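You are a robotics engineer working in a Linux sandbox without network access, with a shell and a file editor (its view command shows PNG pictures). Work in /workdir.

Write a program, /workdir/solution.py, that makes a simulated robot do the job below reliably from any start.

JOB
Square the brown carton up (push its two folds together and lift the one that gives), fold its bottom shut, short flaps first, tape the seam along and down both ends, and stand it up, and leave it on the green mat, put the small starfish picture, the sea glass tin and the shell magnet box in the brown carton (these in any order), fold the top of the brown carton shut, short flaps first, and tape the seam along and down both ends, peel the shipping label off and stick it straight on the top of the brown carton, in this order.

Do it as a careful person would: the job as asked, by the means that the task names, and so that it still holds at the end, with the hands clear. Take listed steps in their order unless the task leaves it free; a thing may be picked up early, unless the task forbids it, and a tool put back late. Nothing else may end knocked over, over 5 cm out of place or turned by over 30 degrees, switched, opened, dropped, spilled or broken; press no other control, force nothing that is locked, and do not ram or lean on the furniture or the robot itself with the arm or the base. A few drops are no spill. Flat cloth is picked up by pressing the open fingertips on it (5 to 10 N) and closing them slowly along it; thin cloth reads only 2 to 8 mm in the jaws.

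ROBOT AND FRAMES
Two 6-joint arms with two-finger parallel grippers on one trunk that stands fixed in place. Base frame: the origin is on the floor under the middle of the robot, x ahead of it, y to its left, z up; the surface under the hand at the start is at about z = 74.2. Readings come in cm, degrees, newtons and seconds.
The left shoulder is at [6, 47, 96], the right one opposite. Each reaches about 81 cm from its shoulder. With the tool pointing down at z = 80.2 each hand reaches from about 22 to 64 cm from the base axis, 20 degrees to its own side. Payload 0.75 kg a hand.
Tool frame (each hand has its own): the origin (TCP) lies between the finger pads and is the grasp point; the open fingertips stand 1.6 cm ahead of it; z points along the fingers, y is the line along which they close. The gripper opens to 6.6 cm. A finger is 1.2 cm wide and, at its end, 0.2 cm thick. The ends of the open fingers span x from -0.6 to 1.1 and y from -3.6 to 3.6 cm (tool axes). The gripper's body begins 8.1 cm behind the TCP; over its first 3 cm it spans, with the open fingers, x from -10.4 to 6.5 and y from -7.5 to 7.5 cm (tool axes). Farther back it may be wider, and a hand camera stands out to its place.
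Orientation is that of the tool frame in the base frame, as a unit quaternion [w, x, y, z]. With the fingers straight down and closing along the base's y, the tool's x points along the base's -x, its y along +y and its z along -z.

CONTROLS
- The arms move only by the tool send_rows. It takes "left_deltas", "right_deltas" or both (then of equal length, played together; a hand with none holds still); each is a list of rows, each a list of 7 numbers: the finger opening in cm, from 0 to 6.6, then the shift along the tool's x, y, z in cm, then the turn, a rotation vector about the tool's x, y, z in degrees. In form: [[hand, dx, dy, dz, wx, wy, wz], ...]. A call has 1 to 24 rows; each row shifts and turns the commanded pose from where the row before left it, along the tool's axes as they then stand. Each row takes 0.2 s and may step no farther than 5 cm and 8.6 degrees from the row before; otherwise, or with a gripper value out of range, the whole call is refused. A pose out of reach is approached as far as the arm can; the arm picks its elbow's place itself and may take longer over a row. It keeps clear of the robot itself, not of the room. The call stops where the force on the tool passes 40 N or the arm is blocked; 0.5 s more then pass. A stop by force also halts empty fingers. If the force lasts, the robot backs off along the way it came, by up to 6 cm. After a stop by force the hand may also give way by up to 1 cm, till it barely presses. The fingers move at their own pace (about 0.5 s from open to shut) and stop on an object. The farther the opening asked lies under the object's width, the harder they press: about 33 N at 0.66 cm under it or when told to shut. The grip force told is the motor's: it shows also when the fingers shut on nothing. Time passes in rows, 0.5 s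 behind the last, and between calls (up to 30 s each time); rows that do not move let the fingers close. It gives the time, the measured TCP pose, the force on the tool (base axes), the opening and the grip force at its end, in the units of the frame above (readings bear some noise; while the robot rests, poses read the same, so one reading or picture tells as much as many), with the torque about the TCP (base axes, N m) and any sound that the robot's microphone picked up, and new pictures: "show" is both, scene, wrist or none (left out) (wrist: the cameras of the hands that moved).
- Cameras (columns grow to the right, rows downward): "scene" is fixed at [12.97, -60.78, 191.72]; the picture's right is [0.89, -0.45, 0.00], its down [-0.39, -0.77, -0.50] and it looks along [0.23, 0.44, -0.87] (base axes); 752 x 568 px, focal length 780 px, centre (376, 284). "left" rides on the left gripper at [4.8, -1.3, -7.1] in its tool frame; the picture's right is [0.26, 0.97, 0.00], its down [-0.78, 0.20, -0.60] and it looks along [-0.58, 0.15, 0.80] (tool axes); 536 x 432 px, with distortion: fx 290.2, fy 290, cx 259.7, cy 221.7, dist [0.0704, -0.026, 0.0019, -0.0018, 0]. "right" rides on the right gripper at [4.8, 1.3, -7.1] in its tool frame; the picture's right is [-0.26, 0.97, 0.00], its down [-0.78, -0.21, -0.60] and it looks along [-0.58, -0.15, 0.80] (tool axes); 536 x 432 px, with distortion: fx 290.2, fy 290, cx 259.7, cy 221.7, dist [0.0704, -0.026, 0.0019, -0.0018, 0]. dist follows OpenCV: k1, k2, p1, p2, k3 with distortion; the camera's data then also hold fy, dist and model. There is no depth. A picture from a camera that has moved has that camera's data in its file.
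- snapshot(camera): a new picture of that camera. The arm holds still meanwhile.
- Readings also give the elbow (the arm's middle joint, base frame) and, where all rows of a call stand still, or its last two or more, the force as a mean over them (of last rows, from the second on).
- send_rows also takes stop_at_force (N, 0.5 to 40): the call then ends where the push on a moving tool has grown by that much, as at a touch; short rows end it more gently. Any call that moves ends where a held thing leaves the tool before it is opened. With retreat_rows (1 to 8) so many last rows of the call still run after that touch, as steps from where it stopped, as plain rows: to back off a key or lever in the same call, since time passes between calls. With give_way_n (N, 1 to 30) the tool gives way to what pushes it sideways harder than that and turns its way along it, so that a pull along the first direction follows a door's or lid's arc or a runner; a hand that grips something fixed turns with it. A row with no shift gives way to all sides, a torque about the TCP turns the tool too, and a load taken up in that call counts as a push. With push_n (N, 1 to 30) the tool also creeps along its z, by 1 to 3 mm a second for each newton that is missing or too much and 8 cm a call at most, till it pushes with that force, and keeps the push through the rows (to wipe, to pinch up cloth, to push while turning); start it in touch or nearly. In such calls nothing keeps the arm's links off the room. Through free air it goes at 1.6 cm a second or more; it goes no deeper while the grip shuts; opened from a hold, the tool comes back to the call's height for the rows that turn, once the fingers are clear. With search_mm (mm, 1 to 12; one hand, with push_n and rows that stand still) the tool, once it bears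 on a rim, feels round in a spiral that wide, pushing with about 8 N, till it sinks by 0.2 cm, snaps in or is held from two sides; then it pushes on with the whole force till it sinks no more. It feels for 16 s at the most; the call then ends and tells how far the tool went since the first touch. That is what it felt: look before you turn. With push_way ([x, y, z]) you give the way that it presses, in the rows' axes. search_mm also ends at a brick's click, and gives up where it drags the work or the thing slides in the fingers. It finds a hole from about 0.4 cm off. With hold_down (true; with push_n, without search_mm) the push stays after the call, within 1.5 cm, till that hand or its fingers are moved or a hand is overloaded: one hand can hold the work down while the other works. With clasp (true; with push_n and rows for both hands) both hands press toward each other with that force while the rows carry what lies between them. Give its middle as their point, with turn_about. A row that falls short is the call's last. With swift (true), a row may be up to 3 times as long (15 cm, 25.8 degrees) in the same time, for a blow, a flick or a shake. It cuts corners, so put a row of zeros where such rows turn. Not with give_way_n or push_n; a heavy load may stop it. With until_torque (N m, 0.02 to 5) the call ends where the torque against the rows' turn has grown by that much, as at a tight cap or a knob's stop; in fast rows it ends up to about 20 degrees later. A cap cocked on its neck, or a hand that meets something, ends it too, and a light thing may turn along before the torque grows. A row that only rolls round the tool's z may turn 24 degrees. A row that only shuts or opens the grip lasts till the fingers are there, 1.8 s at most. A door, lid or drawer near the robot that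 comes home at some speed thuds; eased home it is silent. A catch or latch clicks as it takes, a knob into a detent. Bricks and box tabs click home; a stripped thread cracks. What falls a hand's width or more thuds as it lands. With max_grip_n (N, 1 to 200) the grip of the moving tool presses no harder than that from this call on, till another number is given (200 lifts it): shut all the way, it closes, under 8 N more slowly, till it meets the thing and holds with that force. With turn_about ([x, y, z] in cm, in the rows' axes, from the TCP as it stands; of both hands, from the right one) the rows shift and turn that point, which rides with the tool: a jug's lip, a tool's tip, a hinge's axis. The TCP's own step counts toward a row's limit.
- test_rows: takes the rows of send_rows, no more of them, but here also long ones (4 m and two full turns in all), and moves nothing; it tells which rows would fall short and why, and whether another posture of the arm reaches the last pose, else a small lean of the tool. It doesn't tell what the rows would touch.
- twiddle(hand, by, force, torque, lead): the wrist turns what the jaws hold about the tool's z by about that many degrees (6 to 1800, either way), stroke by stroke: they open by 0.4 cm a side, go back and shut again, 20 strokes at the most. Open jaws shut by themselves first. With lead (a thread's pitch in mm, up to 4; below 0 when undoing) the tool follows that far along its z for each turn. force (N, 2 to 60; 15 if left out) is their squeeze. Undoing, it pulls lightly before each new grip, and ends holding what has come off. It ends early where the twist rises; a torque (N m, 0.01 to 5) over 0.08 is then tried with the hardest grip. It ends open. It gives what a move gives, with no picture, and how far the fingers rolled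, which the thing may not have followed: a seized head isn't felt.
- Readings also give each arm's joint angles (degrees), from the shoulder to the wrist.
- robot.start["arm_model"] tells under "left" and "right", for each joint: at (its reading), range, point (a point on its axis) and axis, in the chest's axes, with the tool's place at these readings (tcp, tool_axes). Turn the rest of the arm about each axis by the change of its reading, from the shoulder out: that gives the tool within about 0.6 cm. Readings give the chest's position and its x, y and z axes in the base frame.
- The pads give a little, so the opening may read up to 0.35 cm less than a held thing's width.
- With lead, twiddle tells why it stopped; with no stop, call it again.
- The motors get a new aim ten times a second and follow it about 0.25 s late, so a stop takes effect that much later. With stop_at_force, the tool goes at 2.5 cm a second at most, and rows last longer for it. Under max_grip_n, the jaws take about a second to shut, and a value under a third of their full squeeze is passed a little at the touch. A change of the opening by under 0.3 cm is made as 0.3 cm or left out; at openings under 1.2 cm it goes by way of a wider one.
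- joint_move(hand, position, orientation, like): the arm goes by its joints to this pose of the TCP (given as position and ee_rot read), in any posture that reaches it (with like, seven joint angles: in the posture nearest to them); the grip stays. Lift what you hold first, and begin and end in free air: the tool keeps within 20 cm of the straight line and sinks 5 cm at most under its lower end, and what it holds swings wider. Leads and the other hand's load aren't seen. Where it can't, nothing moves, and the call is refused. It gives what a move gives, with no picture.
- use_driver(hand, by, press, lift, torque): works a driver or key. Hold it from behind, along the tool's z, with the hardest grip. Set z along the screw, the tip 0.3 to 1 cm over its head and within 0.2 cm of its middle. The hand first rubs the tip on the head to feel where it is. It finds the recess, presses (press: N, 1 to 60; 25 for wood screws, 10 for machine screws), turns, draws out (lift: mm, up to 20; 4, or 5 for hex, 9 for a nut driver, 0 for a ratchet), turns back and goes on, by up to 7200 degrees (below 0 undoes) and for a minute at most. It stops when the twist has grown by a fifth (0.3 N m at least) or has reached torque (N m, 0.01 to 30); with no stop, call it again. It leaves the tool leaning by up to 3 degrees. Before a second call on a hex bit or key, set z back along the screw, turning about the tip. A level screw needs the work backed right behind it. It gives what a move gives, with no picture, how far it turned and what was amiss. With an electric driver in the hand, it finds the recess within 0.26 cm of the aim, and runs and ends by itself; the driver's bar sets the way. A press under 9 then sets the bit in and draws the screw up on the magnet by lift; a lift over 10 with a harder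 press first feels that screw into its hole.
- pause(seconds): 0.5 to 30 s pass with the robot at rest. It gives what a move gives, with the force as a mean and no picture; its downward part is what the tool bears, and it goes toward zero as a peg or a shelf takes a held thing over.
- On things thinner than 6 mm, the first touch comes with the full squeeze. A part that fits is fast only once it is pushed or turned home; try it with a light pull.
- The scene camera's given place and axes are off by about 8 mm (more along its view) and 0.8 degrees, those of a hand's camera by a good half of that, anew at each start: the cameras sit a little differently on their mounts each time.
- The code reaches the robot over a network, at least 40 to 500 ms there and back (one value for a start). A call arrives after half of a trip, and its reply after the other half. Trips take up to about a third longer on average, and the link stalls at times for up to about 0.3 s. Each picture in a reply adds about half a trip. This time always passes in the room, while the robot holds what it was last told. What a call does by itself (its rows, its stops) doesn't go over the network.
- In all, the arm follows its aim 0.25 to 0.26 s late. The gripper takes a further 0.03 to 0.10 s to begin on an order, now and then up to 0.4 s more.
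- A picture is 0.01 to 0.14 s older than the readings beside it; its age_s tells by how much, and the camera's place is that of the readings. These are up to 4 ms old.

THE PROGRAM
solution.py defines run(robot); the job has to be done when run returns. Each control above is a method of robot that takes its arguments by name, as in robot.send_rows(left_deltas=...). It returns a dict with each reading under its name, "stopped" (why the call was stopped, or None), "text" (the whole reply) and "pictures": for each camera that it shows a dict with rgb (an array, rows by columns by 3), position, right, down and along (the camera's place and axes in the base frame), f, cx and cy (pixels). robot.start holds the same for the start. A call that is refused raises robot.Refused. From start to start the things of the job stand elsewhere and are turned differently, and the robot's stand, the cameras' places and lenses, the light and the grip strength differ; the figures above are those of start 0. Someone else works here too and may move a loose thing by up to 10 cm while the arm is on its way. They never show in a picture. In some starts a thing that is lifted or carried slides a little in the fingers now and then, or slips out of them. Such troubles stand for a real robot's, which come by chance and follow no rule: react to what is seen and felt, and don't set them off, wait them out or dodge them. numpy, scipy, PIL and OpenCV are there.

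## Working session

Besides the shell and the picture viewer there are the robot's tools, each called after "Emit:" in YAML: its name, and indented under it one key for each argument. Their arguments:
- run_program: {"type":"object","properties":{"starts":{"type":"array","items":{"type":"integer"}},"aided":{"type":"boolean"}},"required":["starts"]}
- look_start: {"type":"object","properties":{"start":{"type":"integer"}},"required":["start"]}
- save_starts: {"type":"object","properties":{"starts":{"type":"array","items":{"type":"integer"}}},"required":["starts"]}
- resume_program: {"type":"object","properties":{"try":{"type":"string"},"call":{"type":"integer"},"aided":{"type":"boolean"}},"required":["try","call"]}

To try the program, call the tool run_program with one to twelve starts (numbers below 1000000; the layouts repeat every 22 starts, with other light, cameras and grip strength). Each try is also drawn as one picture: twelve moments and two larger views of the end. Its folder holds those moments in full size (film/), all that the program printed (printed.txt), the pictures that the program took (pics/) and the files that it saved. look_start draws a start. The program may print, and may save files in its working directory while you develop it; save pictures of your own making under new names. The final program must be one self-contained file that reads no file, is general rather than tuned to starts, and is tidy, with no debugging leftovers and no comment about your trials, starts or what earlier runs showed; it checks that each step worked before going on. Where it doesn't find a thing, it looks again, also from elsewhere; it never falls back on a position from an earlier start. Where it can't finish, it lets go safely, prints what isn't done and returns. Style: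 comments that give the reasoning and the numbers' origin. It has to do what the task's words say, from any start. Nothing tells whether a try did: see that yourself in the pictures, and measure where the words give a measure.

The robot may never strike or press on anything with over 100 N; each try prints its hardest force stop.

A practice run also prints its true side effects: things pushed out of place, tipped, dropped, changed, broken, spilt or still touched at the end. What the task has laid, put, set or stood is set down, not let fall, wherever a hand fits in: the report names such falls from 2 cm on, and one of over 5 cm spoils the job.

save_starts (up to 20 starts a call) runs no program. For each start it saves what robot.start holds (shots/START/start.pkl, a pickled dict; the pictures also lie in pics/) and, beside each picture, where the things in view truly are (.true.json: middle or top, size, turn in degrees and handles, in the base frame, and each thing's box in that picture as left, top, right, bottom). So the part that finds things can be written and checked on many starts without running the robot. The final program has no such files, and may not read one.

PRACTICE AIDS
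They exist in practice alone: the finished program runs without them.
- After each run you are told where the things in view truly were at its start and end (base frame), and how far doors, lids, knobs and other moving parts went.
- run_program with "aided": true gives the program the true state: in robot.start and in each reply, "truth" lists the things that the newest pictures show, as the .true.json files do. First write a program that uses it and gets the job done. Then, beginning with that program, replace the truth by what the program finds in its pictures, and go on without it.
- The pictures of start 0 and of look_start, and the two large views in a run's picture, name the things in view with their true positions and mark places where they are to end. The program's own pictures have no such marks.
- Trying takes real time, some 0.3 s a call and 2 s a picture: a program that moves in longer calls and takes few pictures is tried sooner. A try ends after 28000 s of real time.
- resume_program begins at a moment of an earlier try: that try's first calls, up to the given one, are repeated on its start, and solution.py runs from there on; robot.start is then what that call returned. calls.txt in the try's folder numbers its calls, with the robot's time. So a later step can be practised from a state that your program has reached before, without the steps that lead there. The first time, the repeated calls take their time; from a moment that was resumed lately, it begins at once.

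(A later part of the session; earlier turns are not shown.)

```bash
cd /workdir; cat src/b_arm.py
```

```text
# ----------------------------------------------------------------------------
# The arms: kinematics, collision model and a planner for moves in free air.
# Link lengths and ranges are those of robot.start["arm_model"].
# ----------------------------------------------------------------------------
TABLE = 74.0
LINKS = (((0, 0, 0), Z), ((0, 0, 0), Y), ((6, 0, 30), Y), ((0, 0, 20), Z), ((0, 0, 10), Y), ((0, 0, 10.5), Z))
LOW, HIGH = vec(-175, -104, 2, -175, -105, -175), vec(175, 70, 178, 175, 126, 175)
SWEEP = vec(1, 1, 0.8, 0.35, 0.4, 0.25)  # about the cm that the hand sweeps for a degree of each joint
GIVE = vec(0.33, 0.2, 0.22, 0.6, 0.3, 2.5)  # degrees that each joint yields to a N m (lag against torque read)
TIP = vec(0.25, 0, 1.6)  # middle of the fingertips, tool frame
PLINTH = (pose((-10, 0, 70)), vec(26, 70, 14))  # the robot's own platform


PARK = vec(-60, -15, 125, 0, 55, 0)  # beside the table, out of the scene camera's way


def tip_at(p, R):
    return pose(p - R @ TIP, R)


def pointing(toward, tilt, x):
    """Tool axes with the fingers tipped from straight down toward a level direction, and the camera's side at x."""
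    return axes(toward * sin(tilt) - Z * cos(tilt), x=x)


class Arm:
    def __init__(self, name):
        self.name = name
        self.side = 1 if name == "left" else -1
        self.shoulder = vec(6, 47 * self.side, 96)
        self.signs = vec(-1, 1, 1, -1, 1, -1) if name == "left" else np.ones(6)
        self.camera = pose((4.8, -1.26 * self.side, -7.14),
                           axes((-0.577, 0.153 * self.side, 0.802), x=vec(0.256 * self.side, 0.967, 0)))
        self.adjust(np.zeros(16))
        self.q = self.q_read = self.read = self.motors = self.told = self.sent = self.force = None
        self.width = self.grip = 6.6
        self.lean, self.trim = np.zeros(6), np.zeros(6)  # see command()
        self.push, self.point = np.zeros(3), TIP  # force to exert (base axes), and where (tool frame)
        self.weight, self.balance = 0.0, np.zeros(3)  # what the hand bears, and where (tool frame)
        self.load = np.zeros((0, 4))  # what the hand holds, as balls in the tool frame

    def adjust(self, errors):
        """Take on the calibration: what the joints' zeros, the shoulder and the camera's seat are off by."""
        self.zero = errors[:6]
        self.base = pose(self.shoulder + errors[6:9], rot_exp((*errors[9:11], 0)))
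        self.mount = pose(errors[11:14], rot_exp((*errors[14:], 0))) @ self.camera

    def take_reading(self, reply):
        w, x, y, z = reply[self.name + "_ee_rot"]
        self.told = pose(reply[self.name + "_position"], Rotation.from_quat([x, y, z, w]).as_matrix())
        self.motors = np.delete(np.array(reply[self.name + "_joint angles"], float), 2)  # the third never turns
        self.q_read = self.motors + self.zero
        self.read = self.fk(self.q_read)
        self.force = np.array(reply[self.name + "_wrist_force"], float)
        self.width = reply[self.name + "_gripper_width"]

    @property
    def aim(self):
        return self.fk(self.q)

    def frames(self, Q):
        """Origins and axes of the six joints and of the tool, for each row of joint angles."""
        A = np.radians(np.atleast_2d(Q) * self.signs)
        p, R, out = np.tile(self.base[:3, 3], (len(A), 1)), np.tile(self.base[:3, :3], (len(A), 1, 1)), []
        for k, (offset, axis) in enumerate(LINKS):
            p = p + R @ vec(*offset)
            R = R @ Rotation.from_rotvec(A[:, k:k + 1] * axis).as_matrix()
            out.append((p, R))
        return out + [(p + 9.5 * R[:, :, 2], R)]

    def fk(self, q):
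        p, R = self.frames(q)[-1]
        return pose(p[0], R[0])

    def ik(self, M):
        """Both elbow-up solutions (wrist flipped or not), and the reach that is left over."""
        M = inv(self.base) @ M
        w = M[:3, 3] - 20 * M[:3, 2]
        upper, fore, kink = np.hypot(6, 30), 30.0, heading((30, 6))
        d = np.clip(norm(w), 5, upper + fore - 1e-3)
        waist = heading(w)
        bend = np.degrees(np.arccos((d * d - upper ** 2 - fore ** 2) / (2 * upper * fore)))
        lift = np.degrees(np.arccos((d * d + upper ** 2 - fore ** 2) / (2 * upper * d)))
        shoulder, elbow = heading((w[2], norm(w[:2]))) - lift - kink, bend + kink
        W = (rot(Z, waist) @ rot(Y, shoulder + elbow)).T @ M[:3, :3]
        a, b, c = heading(W[:2, 2]), np.degrees(np.arccos(np.clip(W[2, 2], -1, 1))), heading((-W[2, 0], W[2, 1]))
        wrists = ((a, b, c), (wrap(a + 180), -b, wrap(c + 180)))
        return [vec(waist, shoulder, elbow, *t) * self.signs for t in wrists], upper + fore - norm(w)

    def lag(self):
        """How far the working point is short of its aim."""
        return place(self.aim, self.point) - place(self.read, self.point)

    def reaching(self, point, tilt=25):
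        """The easiest pose with the fingertips at a point: tipped away from the shoulder."""
        away = unit((point - self.shoulder) * (1, 1, 0))
        return tip_at(point, pointing(away, tilt, -away))

    def follow(self, q, path):
        """Joint angles along the path, from q on, and their least margin to a limit in degrees."""
        Q, margin = [], np.inf
        for M in path:
            options, spare = self.ik(M)
            q = min((q + wrap(s - q) for s in options), key=lambda s: np.abs(s - q).sum())
            margin = min(margin, (q - self.zero - LOW).min(), (HIGH - q + self.zero).min(), 5 * spare)
            Q.append(q)
        return np.array(Q), margin

    def posture(self, path):
        """Joint angles along a path in the wrist posture that keeps all of it in range, and their margin."""
        dense = [path[0]] + densify([path], 3, 6)[0]
        options = [self.follow(q, dense) for q in self.ik(path[0])[0]]
        return max(options, key=lambda o: 100 * min(o[1], 8) - np.abs((o[0][0] - self.q) * SWEEP).sum())

    def room(self, path, boxes):
        """The least room in cm that a path leaves to joint limits or obstacles; the fingers may touch the table."""
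        Q, margin = self.posture(path)
        return min(margin / 4, self.clearance(Q, boxes, fingers=False).min())

    def command(self, q):
        """The pose to send so that the joints come to rest at q.

        Each joint stays behind its command by its friction, on the side that it last moved to, and
        the shoulder also sags with the arm's weight.  The figures are a fit to the joint readings
        after free moves; uncorrected they come to 2 cm at full reach.  trim holds the remainder.
        """
        self.lean = np.clip(self.lean + (q - self.q) / 0.2, -1, 1)
        self.q = q
        f = self.frames(q)
        out = [(f[k][0][0] - self.shoulder) @ f[0][1][0, :, 0] for k in (2, 4, 6)]
        weight = vec(0.091, 0.1, 0.042) @ out  # N m at the shoulder, from elbow, wrist and tool
        friction = vec(0.12, 0.52 + 0.055 * weight, 0.36, 0.18, 0.2, 0.2)
        sag = vec(0, 0.145 * weight - 0.45, 0.1, 0, 0, 0)
        at = f[6][0][0] + np.array([self.point, self.balance]) @ f[6][1][0].T
        forces = np.array([self.push, self.weight * Z])
        torque = [(R[0] @ axis) @ np.cross(at - p[0], forces).sum(0) / 100 for (p, R), (_, axis) in zip(f, LINKS)]
        motors = q - self.zero + self.lean * friction - sag + self.trim + GIVE * self.signs * torque
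        return pose(self.shoulder) @ inv(self.base) @ self.fk(motors)

    def balls(self, Q):
        """Centres and radii of balls that cover fingers, gripper, cameras, load and links."""
        w = self.grip / 2
        hand = [(x, s * (w + y), z, r) for s in (-1, 1)
                for x, y, z, r in ((0.25, 0.2, 1, 0.7), (0, 0.7, -1.5, 1.2), (0, 1.3, -5, 2))]
        hand += [(0, y, -10.3, 2.6) for y in (-5, 0, 5)]
        hand += [(-7.6, 0, -10.6, 3.2), (-4, 0, -12, 2.5), (4.8, 0, -8.8, 2.4), (0, 0, -14.5, 3.6), (0, 0, -20, 4)]
        hand = np.vstack([hand, self.load])
        f = self.frames(Q)
        centres, radii = [f[6][0][:, None] + np.einsum("nij,kj->nki", f[6][1], hand[:, :3])], list(hand[:, 3])
        for a, b, shares, r in ((2, 4, (0, 0.2, 0.4, 0.6, 0.8), 4), (1, 2, (0.4, 0.7), 5)):
            centres.append(np.stack([f[a][0] * (1 - t) + f[b][0] * t for t in shares], 1))
            radii += [r] * len(shares)
        return np.concatenate(centres, 1), np.array(radii)

    def shape(self):
        """Corners of convex parts that cover the arm as it stands: the two fingers first."""
        f = [pose(p[0], R[0]) for p, R in self.frames(self.q_read)]
        fingers = [np.vstack([block(f[6] @ pose((0.25, s * (self.width / 2 + 0.15), 1.5)), (1.0, 0.4, 0.3)),
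                              block(f[6] @ pose((0, s * (self.width / 2 + 1.5), -6)), (2.8, 2.0, 0.1))]) for s in (-1, 1)]
        hand = [block(f[6] @ pose((x, 0, z)), half) for x, z, half in
                ((0, -9.5, (3.5, 8, 3.5)), (-2, -11.5, (9.5, 3.5, 4)), (0, -18, (4, 4.5, 6)))]
        return fingers + hand + [np.vstack([block(f[a], 4.5), block(f[b], 5.5)]) for a, b in ((4, 2), (2, 1))]

    def clearance(self, Q, boxes, other=None, fingers=True):
        """Free space round the arm for each row of joint angles; boxes are (pose, half sizes)."""
        P, r = self.balls(Q)
        free = (P[..., 2] - TABLE - r)[:, 0 if fingers else 6:].min(1)
        base = (pose(self.shoulder - Z * 6), vec(9, 9, 10))
        for M, half in [PLINTH, base] + boxes:
            e = np.abs((P - M[:3, 3]) @ M[:3, :3]) - half
            gaps = norm(np.maximum(e, 0), axis=-1) + np.minimum(e.max(-1), 0) - r
            free = np.minimum(free, gaps[:, :-2 if M is base[0] else None].min(1))  # the upper arm sits on the base
        if other:
            C, s = other.balls(other.q_read)
            free = np.minimum(free, (norm(P[:, :, None] - C[0], axis=-1) - r[:, None] - s).min((1, 2)) - 1.5)
        return free


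def joint_line(corners, step):
    out = [corners[0][None]]
    for a, b in zip(corners, corners[1:]):
        out.append(np.linspace(a, b, int(np.abs((b - a) * SWEEP).sum() / step) + 2)[1:])
    return np.vstack(out)


def plan(start, goal, clearance, margin=3.0):
    """Corners of a short joint path that keeps the margin, except close to its two ends."""
    ends = clearance(np.array([start, goal]))

    def is_free(corners):
        Q = joint_line(corners, 3)
        allowed = [c - 0.3 + 0.12 * np.abs((Q - q) * SWEEP).sum(1) for c, q in zip(ends, (start, goal))]
        return (clearance(Q) >= np.minimum(margin, np.minimum(*allowed))).all()

    if is_free([start, goal]):
        return [start, goal]
    rng = np.random.default_rng(0)
    for spread in (6, 12, 24, 48):
        detours = []
        for k in range(300):
            shares = [rng.uniform(0.2, 0.8)] if k % 2 else [rng.uniform(0, 0.3), rng.uniform(0.7, 1)]
            aside = spread * (rng.normal(size=6) / np.sqrt(SWEEP) - vec(0, 1, 0, 0, 0, 0))  # upward, on average
            vias = [start + (goal - start) * t + aside + rng.normal(size=6) * spread / 2 for t in shares]
            detours.append([start] + [np.clip(q, LOW + 8, HIGH - 8) for q in vias] + [goal])
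        for corners in sorted(detours, key=lambda c: norm(np.diff(c, axis=0) * SWEEP, axis=1).sum()):
            if is_free(corners):
                return corners
    raise Trouble("no free way for the arm")


class Mover:
    """Moves both arms to poses in the base frame."""

    def __init__(self, robot):
        self.robot = robot
        self.left, self.right = self.arms = Arm("left"), Arm("right")
        self.heard = ""  # the sounds since a step last cleared this
        self.take(robot.start)
        for arm in self.arms:
            arm.q = arm.q_read

    def take(self, reply):
        self.reply = reply
        self.heard += "".join(line for line in reply.get("text", "").splitlines() if line.startswith("heard"))
        for arm in self.arms:
            arm.take_reading(reply)

    def other(self, arm):
        return self.left if arm is self.right else self.right

    def obstacles(self):
        return []

    def jump(self, arm, q):
        """Go straight to joint angles, by the joints.  False if the robot refuses that."""
        sent = arm.command(q)
        x, y, z, w = Rotation.from_matrix(sent[:3, :3]).as_quat().tolist()
        try:
            self.take(self.robot.joint_move(hand=arm.name, position=sent[:3, 3].tolist(), orientation=[w, x, y, z],
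                                            like=np.insert(q - arm.zero, 2, 0).tolist()))
        except self.robot.Refused:
            return False
        arm.sent = sent
        return True

    def anchor(self, arm):
        """Rows are relative, so the commanded pose has to be known: a joint move in place sets it."""
        arm.trim, arm.sent = np.zeros(6), arm.told
        self.jump(arm, arm.q_read)

    def play(self, tracks, push=None, **options):
        """Play joint paths of equal length, {arm: rows of joint angles}; push ramps to {arm: force}."""
        arms, done, count = list(tracks), 0, len(next(iter(tracks.values())))
        ramps = {arm: np.linspace(arm.push, force, count + 1)[1:] for arm, force in (push or {}).items()}
        while done < count:
            rows, index = {arm: [] for arm in arms}, []
            for k in range(done, count):
                if len(index) > 21:  # a call takes 24 rows, and a step may have to be split in three
                    break
                for arm, ramp in ramps.items():
                    arm.push = ramp[k]
                split = densify([[arm.sent, arm.command(tracks[arm][k])] for arm in arms], 4.9, 8.4)
                for arm, poses in zip(arms, split):
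                    for M in poses:
                        D, arm.sent = inv(arm.sent) @ M, M
                        rows[arm].append([float(arm.grip), *D[:3, 3].tolist(), *rot_log(D[:3, :3]).tolist()])
                index += [k] * len(split[0])
            self.take(self.robot.send_rows(**{arm.name + "_deltas": rows[arm] for arm in arms}, **options))
            done, stopped = index[-1] + 1, self.reply["stopped"]
            if stopped:
                for arm in arms:
                    arm.q, arm.sent = arm.q_read, arm.told
                if "held thing left" not in stopped:
                    raise (Shortfall if "blocked" in stopped else Trouble)("the arm was stopped: " + stopped)
                # That stop also comes when card slips out from between open fingers; the steps check their holds.
                done = int(np.argmin(sum(np.abs((tracks[arm][:done] - arm.q) * SWEEP).sum(1) for arm in arms))) + 1
                done = min(max(done, index[0] + 1), count - 1) if index[0] < count - 1 else count
            elif "out of reach" in self.reply["text"]:
                for arm in arms:
                    self.anchor(arm)
                if max(np.abs((arm.q - tracks[arm][done - 1]) * SWEEP).sum() for arm in arms) > 10:
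                    raise Shortfall("a pose was out of reach")
                for arm in arms:
                    arm.q = tracks[arm][done - 1]

    def go(self, paths, step=2.0, turn=6.0, **options):
        """Straight moves through {arm: pose or list of poses}; step and turn are those of one row."""
        lists = [[arm.aim] + (p if isinstance(p, list) else [p]) for arm, p in paths.items()]
        tracks = {}
        for arm, path in zip(paths, densify(lists, step, turn)):
            tracks[arm], margin = arm.follow(arm.q, path)
            if margin < 0:
                raise Trouble("the path is out of the %s arm's range" % arm.name)
        self.play(tracks, **options)

    def nudge(self, arm, d, step=1.0):
        self.go({arm: shifted(arm.aim, d)}, step)

    def settle(self, *arms, within=0.2):
        """In free air: take out what the readings show to be left of the lag."""
        for _ in range(3):
            off = [arm for arm in arms if norm(arm.read[:3, 3] - arm.aim[:3, 3]) > within]
            if not off:
                break
            for arm in off:
                miss = arm.q - arm.q_read
                arm.trim = np.clip(arm.trim + miss, -3, 3)
                arm.lean = np.clip(arm.lean + miss / 0.4, -1, 1)
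            self.play({arm: [arm.q] * 2 for arm in off})

    def press(self, forces, rows=5, **options):
        self.play({arm: np.array([arm.q] * rows) for arm in forces}, forces, **options)

    def feel(self, arm, way, reach):
        """Step along a way till the hand falls behind, and leave the aim at the touch.  False if nothing is there.

        The forces read are mostly friction; 5 mm of lag are about 2 N.
        """
        first, lags = arm.aim, []
        for gone in np.arange(0.8, reach, 0.35):
            self.go({arm: shifted(first, way * gone)}, 0.2)
            lags.append(arm.lag() @ way)
            if lags[-1] > min(lags[-4:]) + 0.5:
                arm.q = arm.follow(arm.q, [shifted(first, way * (gone - lags[-1] + min(lags[-4:])))])[0][0]
                return True
        return False

    def let_up(self, *arms):
        """End a push before the hands move on, or they would drag what they pressed."""
        self.go({arm: shifted(arm.aim, -0.8 * unit(arm.push)) for arm in arms}, 0.3, push={arm: 0 * Z for arm in arms})

    def set_grip(self, width, *arms, **options):
        for arm in arms:
            arm.grip = width
        self.play({arm: np.array([arm.q] * 3) for arm in arms}, **options)

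    def travel(self, arm, goal, then=(), grip=None):
        """Go round all obstacles to joint angles, or to a pose in a posture that suits the poses to come."""
        if goal.ndim == 2:
            (goal, *_), margin = arm.posture([goal] + list(then))
            if margin < 0:
                raise Trouble("the path is out of the %s arm's range" % arm.name)
        arm.grip, arm.trim, boxes = arm.grip if grip is None else grip, arm.trim / 2, self.obstacles()
        for last_try in (False, False, True):
            corners = plan(arm.q, goal, lambda Q: arm.clearance(Q, boxes, self.other(arm)))
            try:
                return self.trace(arm, corners)
            except Shortfall:
                if last_try:
                    raise

    def trace(self, arm, corners):
        """Follow straight lines between joint angles."""
        rows, step = [], 2 if arm.weight > 2 else 3.5  # far out, the shoulder cannot lift a load fast
        for leg in zip(corners, corners[1:]):
            Q = joint_line(leg, 0.6)
            p, R = arm.frames(Q)[-1]
            straight, last = np.nonzero(np.abs(Q[:, 4]) < 12)[0], 0
            for k in range(1, len(Q)):
                if len(straight) and k == straight[0] + 1:  # rows cannot steer a wrist that is nearly straight
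                    self.play({arm: rows + [Q[k - 1]]})
                    rows, last = [], straight[-1] if self.jump(arm, Q[straight[-1]]) else k - 1
                if k > last and (k == len(Q) - 1 or np.trace(R[last].T @ R[k + 1]) < 1 + 2 * cos(7.3)
                                 or norm(p[k + 1] - p[last]) > step or np.abs(Q[k + 1] - Q[last]).max() > 9):
                    rows, last = rows + [Q[k]], k
        self.play({arm: rows or [corners[-1]]})

    def approach(self, paths, grip):
        """Bring the hands to the first poses of {arm: path}."""
        for arm, path in paths.items():
            self.travel(arm, path[0], path[1:], grip)
        self.settle(*paths)

    def park(self, *arms):
        for arm in arms:
            if np.abs(arm.q - PARK).max() > 5:
                self.travel(arm, PARK)
```

```bash
cd /workdir; cat src/c_view.py src/d_things.py src/e_calib.py
```

```text
# ----------------------------------------------------------------------------
# Pictures: colour maps, and the fit of a painted model to them.
# ----------------------------------------------------------------------------
def ramp(value, low, high):
    return np.clip((value - low) / (high - low), 0, 1)


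def tones(log):
    """Log colour as brightness, at half weight because shadows change it, and two ratios that they do not."""
    return log.mean(-1) / 2, log[..., 0] - log[..., 1], log[..., 2] - log[..., 1]


class View:
    """A picture, straightened to that of a pinhole camera, and the camera's pose."""

    def __init__(self, picture):
        f = picture["f"]
        self.K = np.array([[f, 0, picture["cx"]], [0, picture.get("fy", f), picture["cy"]], [0, 0, 1]])
        self.rgb = cv2.undistort(np.ascontiguousarray(picture["rgb"]), self.K, vec(*picture.get("dist", [0] * 5)))
        self.pose = pose(picture["position"], axes(picture["along"], x=vec(*picture["right"])))
        self.clear = cv2.erode(np.float32(self.rgb.max(2) > 0), np.ones((7, 7)), borderValue=0)
        log = np.log(cv2.GaussianBlur(self.rgb.astype(np.float32), (0, 0), 0.7) + 8)
        self.shade, self.redness, self.blueness = _, red, blue = tones(log)
        # The cameras' colour casts move the ratios by under 0.1.
        self.card = ramp(red - blue, 0.2, 0.4)  # carton 0.55, tape 1.0, table and paper under 0.2
        self.orange = ramp(red - blue, 0.7, 0.9)
        self.blue = ramp(blue - red, 0.3, 0.5) * ramp(blue, 0.1, 0.18)  # the gun's hub and handle
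        self.teal = ramp(-red, 0.15, 0.3) * ramp(blue, -0.09, -0.04) * ramp(-blue, -0.2, -0.13)
        green = ramp(-red - blue, 0.2, 0.45) * ramp(-blue, 0.02, 0.07)
        self.green = cv2.morphologyEx(green, cv2.MORPH_CLOSE, np.ones((5, 5)))  # across the mat's grid lines

        self.mat = np.maximum(self.green, self.card / 2)  # under the carton there may or may not be mat

    def hide(self, shapes):
        """Leave out what these parts of the robot may cover, except where it has a thing's colour."""
        coloured = np.maximum.reduce([self.card, self.green, self.blue, self.teal]) > 0.5
        self.clear *= (self.paint([(corners, 1) for corners in shapes]) == 0) | coloured

    def pixels(self, points):
        c = place(inv(self.pose), points) @ self.K.T
        return c[..., :2] / np.maximum(c[..., 2:], 0.1)

    def at_level(self, pixels, z):
        pixels = np.asarray(pixels, float)
        rays = np.concatenate([pixels, np.ones_like(pixels[..., :1])], -1) @ (self.pose[:3, :3] @ inv(self.K)).T
        return self.pose[:3, 3] + rays * (z - self.pose[2, 3]) / np.minimum(rays[..., 2:], -1e-3)

    def sample(self, image, points, border=cv2.BORDER_CONSTANT):
        uv = self.pixels(points).astype(np.float32).reshape(-1, points.shape[-2], 2)
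        out = cv2.remap(image, uv[..., 0], uv[..., 1], cv2.INTER_LINEAR, borderMode=border)
        return out.reshape(points.shape[:-1] + image.shape[2:])

    def outline(self, corners):
        """The convex outline in pixels of a set of corners, without what lies behind the camera."""
        depth = (corners - self.pose[:3, 3]) @ self.pose[:3, 2] - 3
        if depth.min() < 0:
            i, k = np.nonzero((depth[:, None] > 0) & (depth < 0))
            cuts = corners[i] + (corners[k] - corners[i]) * (depth[i] / (depth[i] - depth[k]))[:, None]
            corners = np.vstack([corners[depth > 0], cuts])
        return cv2.convexHull(self.pixels(corners).astype(np.float32))[:, 0] if len(corners) else np.zeros((1, 2))

    def paint(self, parts, corner=(0, 0), size=None, scale=1.0):
        """The number of the last of the parts, (corners, number), that covers each pixel of a window."""
        image = np.zeros(size or self.clear.shape, np.uint8)
        for corners, number in parts:
            points = (self.outline(corners) + 0.5 - corner) * scale - 0.5
            cv2.fillPoly(image, [np.round(points * 16).astype(np.int32)], number, shift=4)
        return image

    def search(self, kind, centre, reach, turns, cell, hidden=False):
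        """Correlate a thing's pattern with the picture seen from above: the best (x, y, turn) and its score."""
        image = np.dstack([getattr(self, name) for name in kind.maps])
        shown = (self.clear > 0) & np.logical_not(hidden)
        image = np.where(shown[..., None], image, np.median(image[shown], 0)).astype(np.float32)
        pattern, corner = kind.pattern(cell)
        spare, best = int(reach / cell), (None, -np.inf)
        xs, ys = (corner[k] + cell * np.arange(-spare, pattern.shape[1 - k] + spare) for k in (0, 1))
        spots = np.stack(np.meshgrid(xs, ys, [kind.level]), -1)[:, :, 0]
        for turn in turns:
            M = level_pose(*centre[:2], turn)
            seen = cv2.GaussianBlur(self.sample(image, place(M, spots), cv2.BORDER_REPLICATE), (0, 0), 0.2 / cell)
            gain = cv2.matchTemplate(seen, pattern, cv2.TM_CCOEFF) / ((pattern - pattern.mean((0, 1))) ** 2).sum()
            likeness = cv2.matchTemplate(seen, pattern, cv2.TM_CCOEFF_NORMED) ** 2 + 1e-6
            score = 2 * gain * likeness / (likeness + gain ** 2)  # 1 only for the same pattern at the same contrast
            row, column = np.unravel_index(score.argmax(), score.shape)
            if score.max() > best[1]:
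                best = vec(*place(M, cell * vec(column - spare, row - spare, 0))[:2], turn), score.max()
        return best

    def find(self, kind, centre, reach, hidden):
        """The pose of a thing within reach of centre, or None if it is not there or not fully in the picture."""
        rough, _ = self.search(kind, centre, reach, kind.turns, 0.4, hidden)
        fine, self.score = self.search(kind, rough, 1.2, rough[2] + np.arange(-7, 7.1, 1), 0.1, hidden)
        corners = np.vstack([corners for corners, _ in kind.at(level_pose(*fine))])
        if self.score < 0.6 or self.sample(self.clear, corners[None]).mean() < 0.7:
            return None
        return level_pose(*fine)

    def match(self, maps, parts_of, start, spread, levels=(8, 4, 2, 1)):
        """Fit the numbers of a model, known to about spread, so that its parts 1, 2... cover maps 1, 2...

        Gauss-Newton on blurred pictures, from coarse to fine.  Returns the numbers and the share of
        the model's visible area that agrees with the picture.
        """
        p, spread, shape = vec(*start), vec(*spread), np.array(self.clear.shape[::-1])

        def corners(p):
            return np.clip(self.pixels(np.vstack([c for c, _ in parts_of(p)])), -shape, 2 * shape)

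        for level in levels:
            at = corners(p)
            low = np.clip(at.min(0) - 5 * level - 3, 0, shape - 8).astype(int)
            size = np.maximum((np.minimum(at.max(0) + 5 * level + 3, shape) - low) // level, 1).astype(int)
            window = np.s_[low[1]:low[1] + size[1] * level, low[0]:low[0] + size[0] * level]

            def shrink(image):
                return cv2.GaussianBlur(cv2.resize(image, tuple(size), interpolation=cv2.INTER_AREA), (0, 0), 1)

            def painted(p):
                image = self.paint(parts_of(p), low, (3 * size[1], 3 * size[0]), 3 / level)
                return np.array([shrink(np.float32(image == k + 1)) for k in range(len(maps))])

            care = shrink(self.clear[window])
            seen = np.array([shrink((m * self.clear)[window]) for m in maps]) / np.maximum(care, 0.05)
            nudges = [d / 100 for d in np.diag(spread)]
            nudges = [d * min(100, level / max(norm(corners(p + d) - at, axis=1).mean(), 1e-6)) / 2 for d in nudges]
            for _ in range(8):
                model = painted(p)
                slopes = np.array([((painted(p + d) - painted(p - d)) * care).ravel() / (2 * d.sum()) for d in nudges])
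                weight = 0.5 * level ** 2  # at full size this trusts each 15 px of outline to 0.7 px
                step = np.linalg.solve(weight * slopes @ slopes.T + np.diag(spread ** -2),
                                       weight * slopes @ ((seen - model) * care).ravel() + (start - p) / spread ** 2)
                p = p + step
                if (np.abs(step) < 0.2 * np.sum(nudges, 0)).all():
                    break
        self.misfit = float((np.abs(seen - model) * care).sum() * level ** 2)
        return p, float((np.minimum(seen, model) * care).sum() / max((model * care).sum(), 20))


# ----------------------------------------------------------------------------
# The things of the job, as measured in pictures of them.
# ----------------------------------------------------------------------------
MAT = 74.2  # height of the mat's top
HALF_LONG, HALF_SHORT, HALF_WALL, FLAP, CARD = 11.0, 7.5, 4.8, 7.45, 0.35


def slab(xs, ys, zs):
    return np.array([(x, y, z) for x in xs for y in ys for z in np.atleast_1d(zs)], float)


def drum(x, y, radius, zs):
    return np.array([(x + radius * cos(a), y + radius * sin(a), z) for a in range(0, 360, 15) for z in np.atleast_1d(zs)])


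def box(xs, ys, top, M=np.eye(4)):
    """An obstacle that stands on the table: its pose and half sizes."""
    low, high = vec(xs[0], ys[0], TABLE), vec(xs[1], ys[1], top)
    return M @ pose((low + high) / 2), (high - low) / 2


class Kind:
    """A thing's looks: convex parts, each with the values that it has in the named maps of a View.

    Its frame lies on the floor, so z is the height that a part has while the thing is on the table.
    Without maps the values are colours, for a light in which the table reads 150.
    """

    def __init__(self, name, level, parts, boxes=(), maps=None, turns=range(0, 360, 10)):
        self.name, self.level, self.parts, self.boxes, self.turns = name, level, parts, boxes, turns
        self.maps = maps or ("shade", "redness", "blueness")
        self.values = [v if maps else tones(np.log(vec(*v) / 150)) for _, v in parts]

    def at(self, M):
        return [(place(M, corners), int(np.argmax(v)) + 1) for corners, v in self.parts]

    def pattern(self, cell):
        """The thing from above with a rim of table round it, and the place of the first pixel."""
        corners = np.vstack([c[:, :2] for c, _ in self.parts])
        low, size = corners.min(0) - 0.8, np.round((np.ptp(corners, axis=0) + 1.6) / cell).astype(int) + 1
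        image = np.zeros((4 * size[1], 4 * size[0], len(self.maps)), np.float32)
        for (c, _), value in zip(self.parts, self.values):
            outline = cv2.convexHull(np.float32((c[:, :2] - low) / cell * 4 + 1.5))
            cv2.fillPoly(image, [np.round(outline * 16).astype(np.int32)], [float(v) for v in value], shift=4)
        return cv2.GaussianBlur(cv2.resize(image, tuple(size), interpolation=cv2.INTER_AREA), (0, 0), 0.2 / cell), low


WHITE = (205, 200, 198)
GREEN_MAT = Kind("green mat", MAT, [(slab((-15, 15), (-22, 22), MAT), [1])], maps=["mat"], turns=range(-30, 31, 3))
FLAT_CARTON = Kind("carton", 75, [(slab((-18.7, 18.7), (-12.3, 12.3), 75), [1])], maps=["card"], turns=range(-180, 0, 3))
TIN = Kind("sea glass tin", 77.6, [(drum(0, 0, 2.7, 77.6), WHITE), (drum(0, 0, 2.4, 77.6), (95, 160, 170))],
           [box((-2.5, 2.5), (-2.5, 2.5), 77.6)], turns=[0])
MAGNETS = Kind("shell magnet box", 77.2,
               [(slab((-4, 4), (-2.5, 2.5), 77.2), WHITE), (slab((-4, 4), (-2.5, -1), 77.2), (125, 168, 175)),
                (slab((-3.3, 3.3), (0.5, 1.3), 77.2), (150, 148, 148))], [box((-4, 4), (-2.5, 2.5), 77.2)])
PICTURE = Kind("starfish picture", 76.6,  # sky, sea, surf, sand, the starfish and a piece of glass
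               [(slab((-5, 5), ys, 76.6), colour) for ys, colour in (((1.2, 2.6), (185, 198, 205)), (
                   (-0.7, 1.2), (140, 178, 190)), ((-1.8, -0.7), WHITE), ((-2.6, -1.8), (220, 200, 170)))]
               + [(place(level_pose(2.3, 0.1, a), slab((0, 2), (-0.5, 0.5), 76.6)), (205, 175, 140)) for a in range(10, 360, 72)]
               + [(drum(-2.8, -0.7, 0.9, 76.6), (135, 188, 165))],
               [box((-5, 5), (-2.6, 2.6), 77.2)])
# x runs from the handle to the roll; the roll's axis is upright while the gun lies on the table.
GUN = Kind("tape gun", 79, [(slab((-15.35, -2.2), (-2.7, -0.7), (75.8, 77.9)), (1, 0)),
                            (drum(3.9, 0.8, 5.4, (74.6, 79.4)), (0, 1)), (drum(3.9, 0.8, 3.7, 79.6), (1, 0))],
           [box((-15.5, 0), (-3, -0.4), 78.2), box((6, 15.5), (-6.5, 2), 80)]
           + [box((-5.4, 5.4), (-2.7, 2.7), 80, level_pose(3.9, 0.8, a)) for a in (0, 60, 120)], maps=["blue", "orange"])
# The label on its feeder; its end with the bar code stands free from x = -5.7 to -2.2.
LABEL = Kind("shipping label", 81.5,
             [(slab((-2.2, 8), (-5.7, 5.7), 81.5), (65, 65, 78)), (slab((-5.7, 5.7), (-3.8, 3.8), 81.5), WHITE),
              (slab((-4.4, -2.3), (-2.9, 2.9), 81.5), (135, 133, 131)), (slab((-0.8, 0.3), (-3.1, 3.1), 81.5), (190, 150, 145))],
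             [box((-2.4, 8.6), (-6, 6), 81.6), box((-5.7, 0), (-3.8, 3.8), 81.6)])
ITEMS = (PICTURE, MAGNETS, TIN)


class Carton:
    """The carton's state.  Its frame has x along the long walls and z toward the flaps that are worked on.

    It lies on a long wall (flat at skew 2, square at 90), or stands on its top flaps, or on its bottom.
    flaps are the angles of the short (-x, +x) and the long flaps (-y, +y): 0 is straight, 90 is shut.
    """

    def __init__(self, stance, x, y, turn, skew=90, flaps=(0, 0, 0, 0)):
        self.stance, self.x, self.y, self.turn, self.skew, self.flaps = stance, x, y, turn, skew, tuple(flaps)

    def but(self, **changes):
        return Carton(**{**vars(self), **changes})

    def changed(self, p):
        """With x, y, turn, skew and perhaps the flaps changed by these amounts."""
        flaps = np.add(self.flaps, p[4:]) if len(p) > 4 else self.flaps
        return Carton(self.stance, self.x + p[0], self.y + p[1], self.turn + p[2], self.skew + p[3], flaps)

    def squared(self, skew):
        """Opened to this skew while its lower wall stays where it is."""
        return self.changed((*self.frame[:2, 0] * HALF_SHORT * (cos(skew) - cos(self.skew)), 0, skew - self.skew))

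    @property
    def frame(self):
        if self.stance == "lying":
            return level_pose(self.x, self.y, self.turn, MAT + CARD + HALF_SHORT * sin(self.skew)) @ pose(R=rot(X, 90))
        foot = FLAP + 0.15 if self.stance == "on flaps" else CARD / 2
        return level_pose(self.x, self.y, self.turn, MAT + foot + HALF_WALL)

    @property
    def rim(self):
        return self.frame @ pose(Z * HALF_WALL)

    def parts(self):
        across, frame, parts = vec(cos(self.skew), sin(self.skew), 0), self.frame, []
        sides = [(s * HALF_LONG * X, across * HALF_SHORT, s * np.cross(across, Z)) for s in (-1, 1)]
        sides += [(s * HALF_SHORT * across, X * HALF_LONG, s * Y) for s in (-1, 1)]
        for (middle, along, out), angle in zip(sides, self.flaps):
            spans = [(middle - Z * HALF_WALL, Z * 2 * HALF_WALL, out)]
            spans += [(middle + Z * HALF_WALL, (Z * cos(angle) - out * sin(angle)) * FLAP, out * cos(angle) + Z * sin(angle))]
            spans += [(middle - Z * HALF_WALL, -out * FLAP, -Z) if self.stance == "on bottom" else
                      (middle - Z * HALF_WALL, -Z * FLAP, out)]
            for foot, span, face in spans:
                corners = foot + out * CARD / 2 + (SIGNS + (0, 1, 0)) @ np.array([along, span / 2, face * CARD / 2])
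                parts.append((place(frame, corners), 2))
        return parts

    def bounds(self):
        corners = place(inv(self.frame), np.vstack([c for c, _ in self.parts()]))
        low, high = corners.min(0), corners.max(0)
        return self.frame @ pose((low + high) / 2), (high - low) / 2


# ----------------------------------------------------------------------------
# Calibration.  The hands lie degrees off their readings because the joints'
# zeros are off.  The mat's 2 cm grid shows where a hand's camera truly is, so a
# few pictures of it give those errors, and with them the hands' places to 1 mm.
# ----------------------------------------------------------------------------
ARM_DOUBT = vec(1, 0.5, 0.5, 2.5, 1.8, 2.5, 0.6, 0.3, 0.25, 0.3, 0.3, 0.4, 0.4, 0.25, 0.4, 0.4)  # for Arm.adjust
MAT_DOUBT = vec(2, 2, 1)


def read_grid(view, mat, carton):
    """Rays to the grid's lines, the axis across each line and its place on that axis; None if unclear."""
    shade = cv2.GaussianBlur(np.log(view.rgb[..., 0].astype(np.float32) + 8), (0, 0), 0.8)
    green = cv2.morphologyEx(np.float32(view.green > 0.5), cv2.MORPH_CLOSE, np.ones((9, 9)))
    slope = cv2.Sobel(shade, -1, 1, 0) + 1j * cv2.Sobel(shade, -1, 0, 1)
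    real, imaginary, total = (cv2.GaussianBlur(np.float32(a), (0, 0), 2)
                              for a in ((slope ** 2).real, (slope ** 2).imag, abs(slope) ** 2))
    on_line = (cv2.morphologyEx(shade, cv2.MORPH_TOPHAT, np.ones((7, 7))) > 0.2) & (np.hypot(real, imaginary) > 0.8 * total)
    row, column = np.nonzero(on_line & (cv2.erode(green, np.ones((7, 7))) > 0))
    if len(row) < 500:
        return None
    some = np.linspace(0, len(row) - 1, 1500).astype(int)
    row, column, each = row[some], column[some], np.arange(len(some))
    angle = np.arctan2(imaginary[row, column], real[row, column]) / 2
    rays = np.column_stack([column, row, np.ones(len(row))]) @ inv(view.K).T
    normals = np.cross(rays, np.column_stack([-np.sin(angle), np.cos(angle), 0 * angle]))
    normals /= norm(normals, axis=1)[:, None]

    # The lines' directions give the camera's turn, their spacing its height and their phase its place in a cell.
    top = shifted(mat, MAT * Z)
    guess = inv(top) @ view.pose
    R = guess[:3, :3]
    for scale in (0.1, 0.03):
        across = 1 - np.abs(normals @ R.T)[:, :2].argmin(1)
        R = rot_exp(solve(lambda w: (normals @ (rot_exp(w) @ R).T)[each, 1 - across], np.zeros(3), scale)) @ R
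    down = rays @ R.T
    offsets, heights = down[each, across] / -down[:, 2], guess[2, 3] + np.arange(-2.5, 2.5, 0.04)
    waves = np.array([[np.exp(1j * np.pi * h * offsets[across == k]).sum() for k in (0, 1)] for h in heights])
    best = np.abs(waves).sum(1).argmax()
    first = vec(*(guess[:2, 3] + wrap(-np.angle(waves[best]) / np.pi - guess[:2, 3], 2)), heights[best], 0, 0, 0)

    def camera(p):
        return pose(p[:3], rot_exp(p[3:]) @ R)

    def misses(p):
        at, pixel = on_grid(camera(p), rays, across)
        return wrap(at, 2) / pixel

    fit = solve(misses, first, 1.5, 15)
    good = np.abs(misses(fit)) < 2.5
    if good.mean() < 0.8 or min((across[good] == k).sum() for k in (0, 1)) < 150:
        return None

    # Which cell it is, the edges of mat and carton tell.
    parts, wrong = GREEN_MAT.at(mat) + carton.parts(), {}
    for cell in [(dx, dy, 0) for dx in range(-6, 7, 2) for dy in range(-6, 7, 2)]:
        view.pose = top @ pose(cell) @ camera(fit)
        model = view.paint(parts)
        wrong[cell] = ((((model == 1) != (green > 0)) | (model == 2) & (view.card < 0.5)) * view.clear).sum()
    cell, second = sorted(wrong, key=wrong.get)[:2]
    if wrong[second] < wrong[cell] + 1200:
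        return None
    at, _ = on_grid(pose(cell) @ camera(fit), rays, across)
    return rays[good][::4], across[good][::4], 2 * np.round(at[good][::4] / 2)


def on_grid(camera, rays, across):
    """Where rays meet the mat, on the given axes, and the size of a pixel there."""
    down = rays @ camera[:3, :3].T
    far = -camera[2, 3] / down[:, 2]
    return camera[across, 3] + far * down[np.arange(len(rays)), across], far / 290


def calibrate(arms, sightings, mat):
    """Adjust the arms to sightings, (arm, motors, *read_grid()); returns the mat's pose and those that fit."""
    def apply(p):
        for arm, errors in zip(arms, p[3:].reshape(2, -1)):
            arm.adjust(errors * ARM_DOUBT)
        x, y, turn = p[:3] * MAT_DOUBT
        return mat @ level_pose(x, y, turn)

    def misses(p):
        to_mat, out = inv(shifted(apply(p), MAT * Z)), []
        for arm, motors, rays, across, lines in sightings:
            at, pixel = on_grid(to_mat @ arm.fk(motors + arm.zero) @ arm.mount, rays, across)
            out.append((at - lines) / pixel)
        return out

    while True:
        # A picture's pixels share their errors, so each counts as uncertain by 4 px.
        p = solve(lambda p: np.concatenate([np.concatenate(misses(p)) / 4, p]), np.zeros(35), 5, 5)
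        rough = [np.abs(m).mean() for m in misses(p)]
        if max(rough) < 1.6 or len(sightings) < 4:
            return apply(p), sightings
        sightings = [s for s, r in zip(sightings, rough) if r < max(rough)]
```

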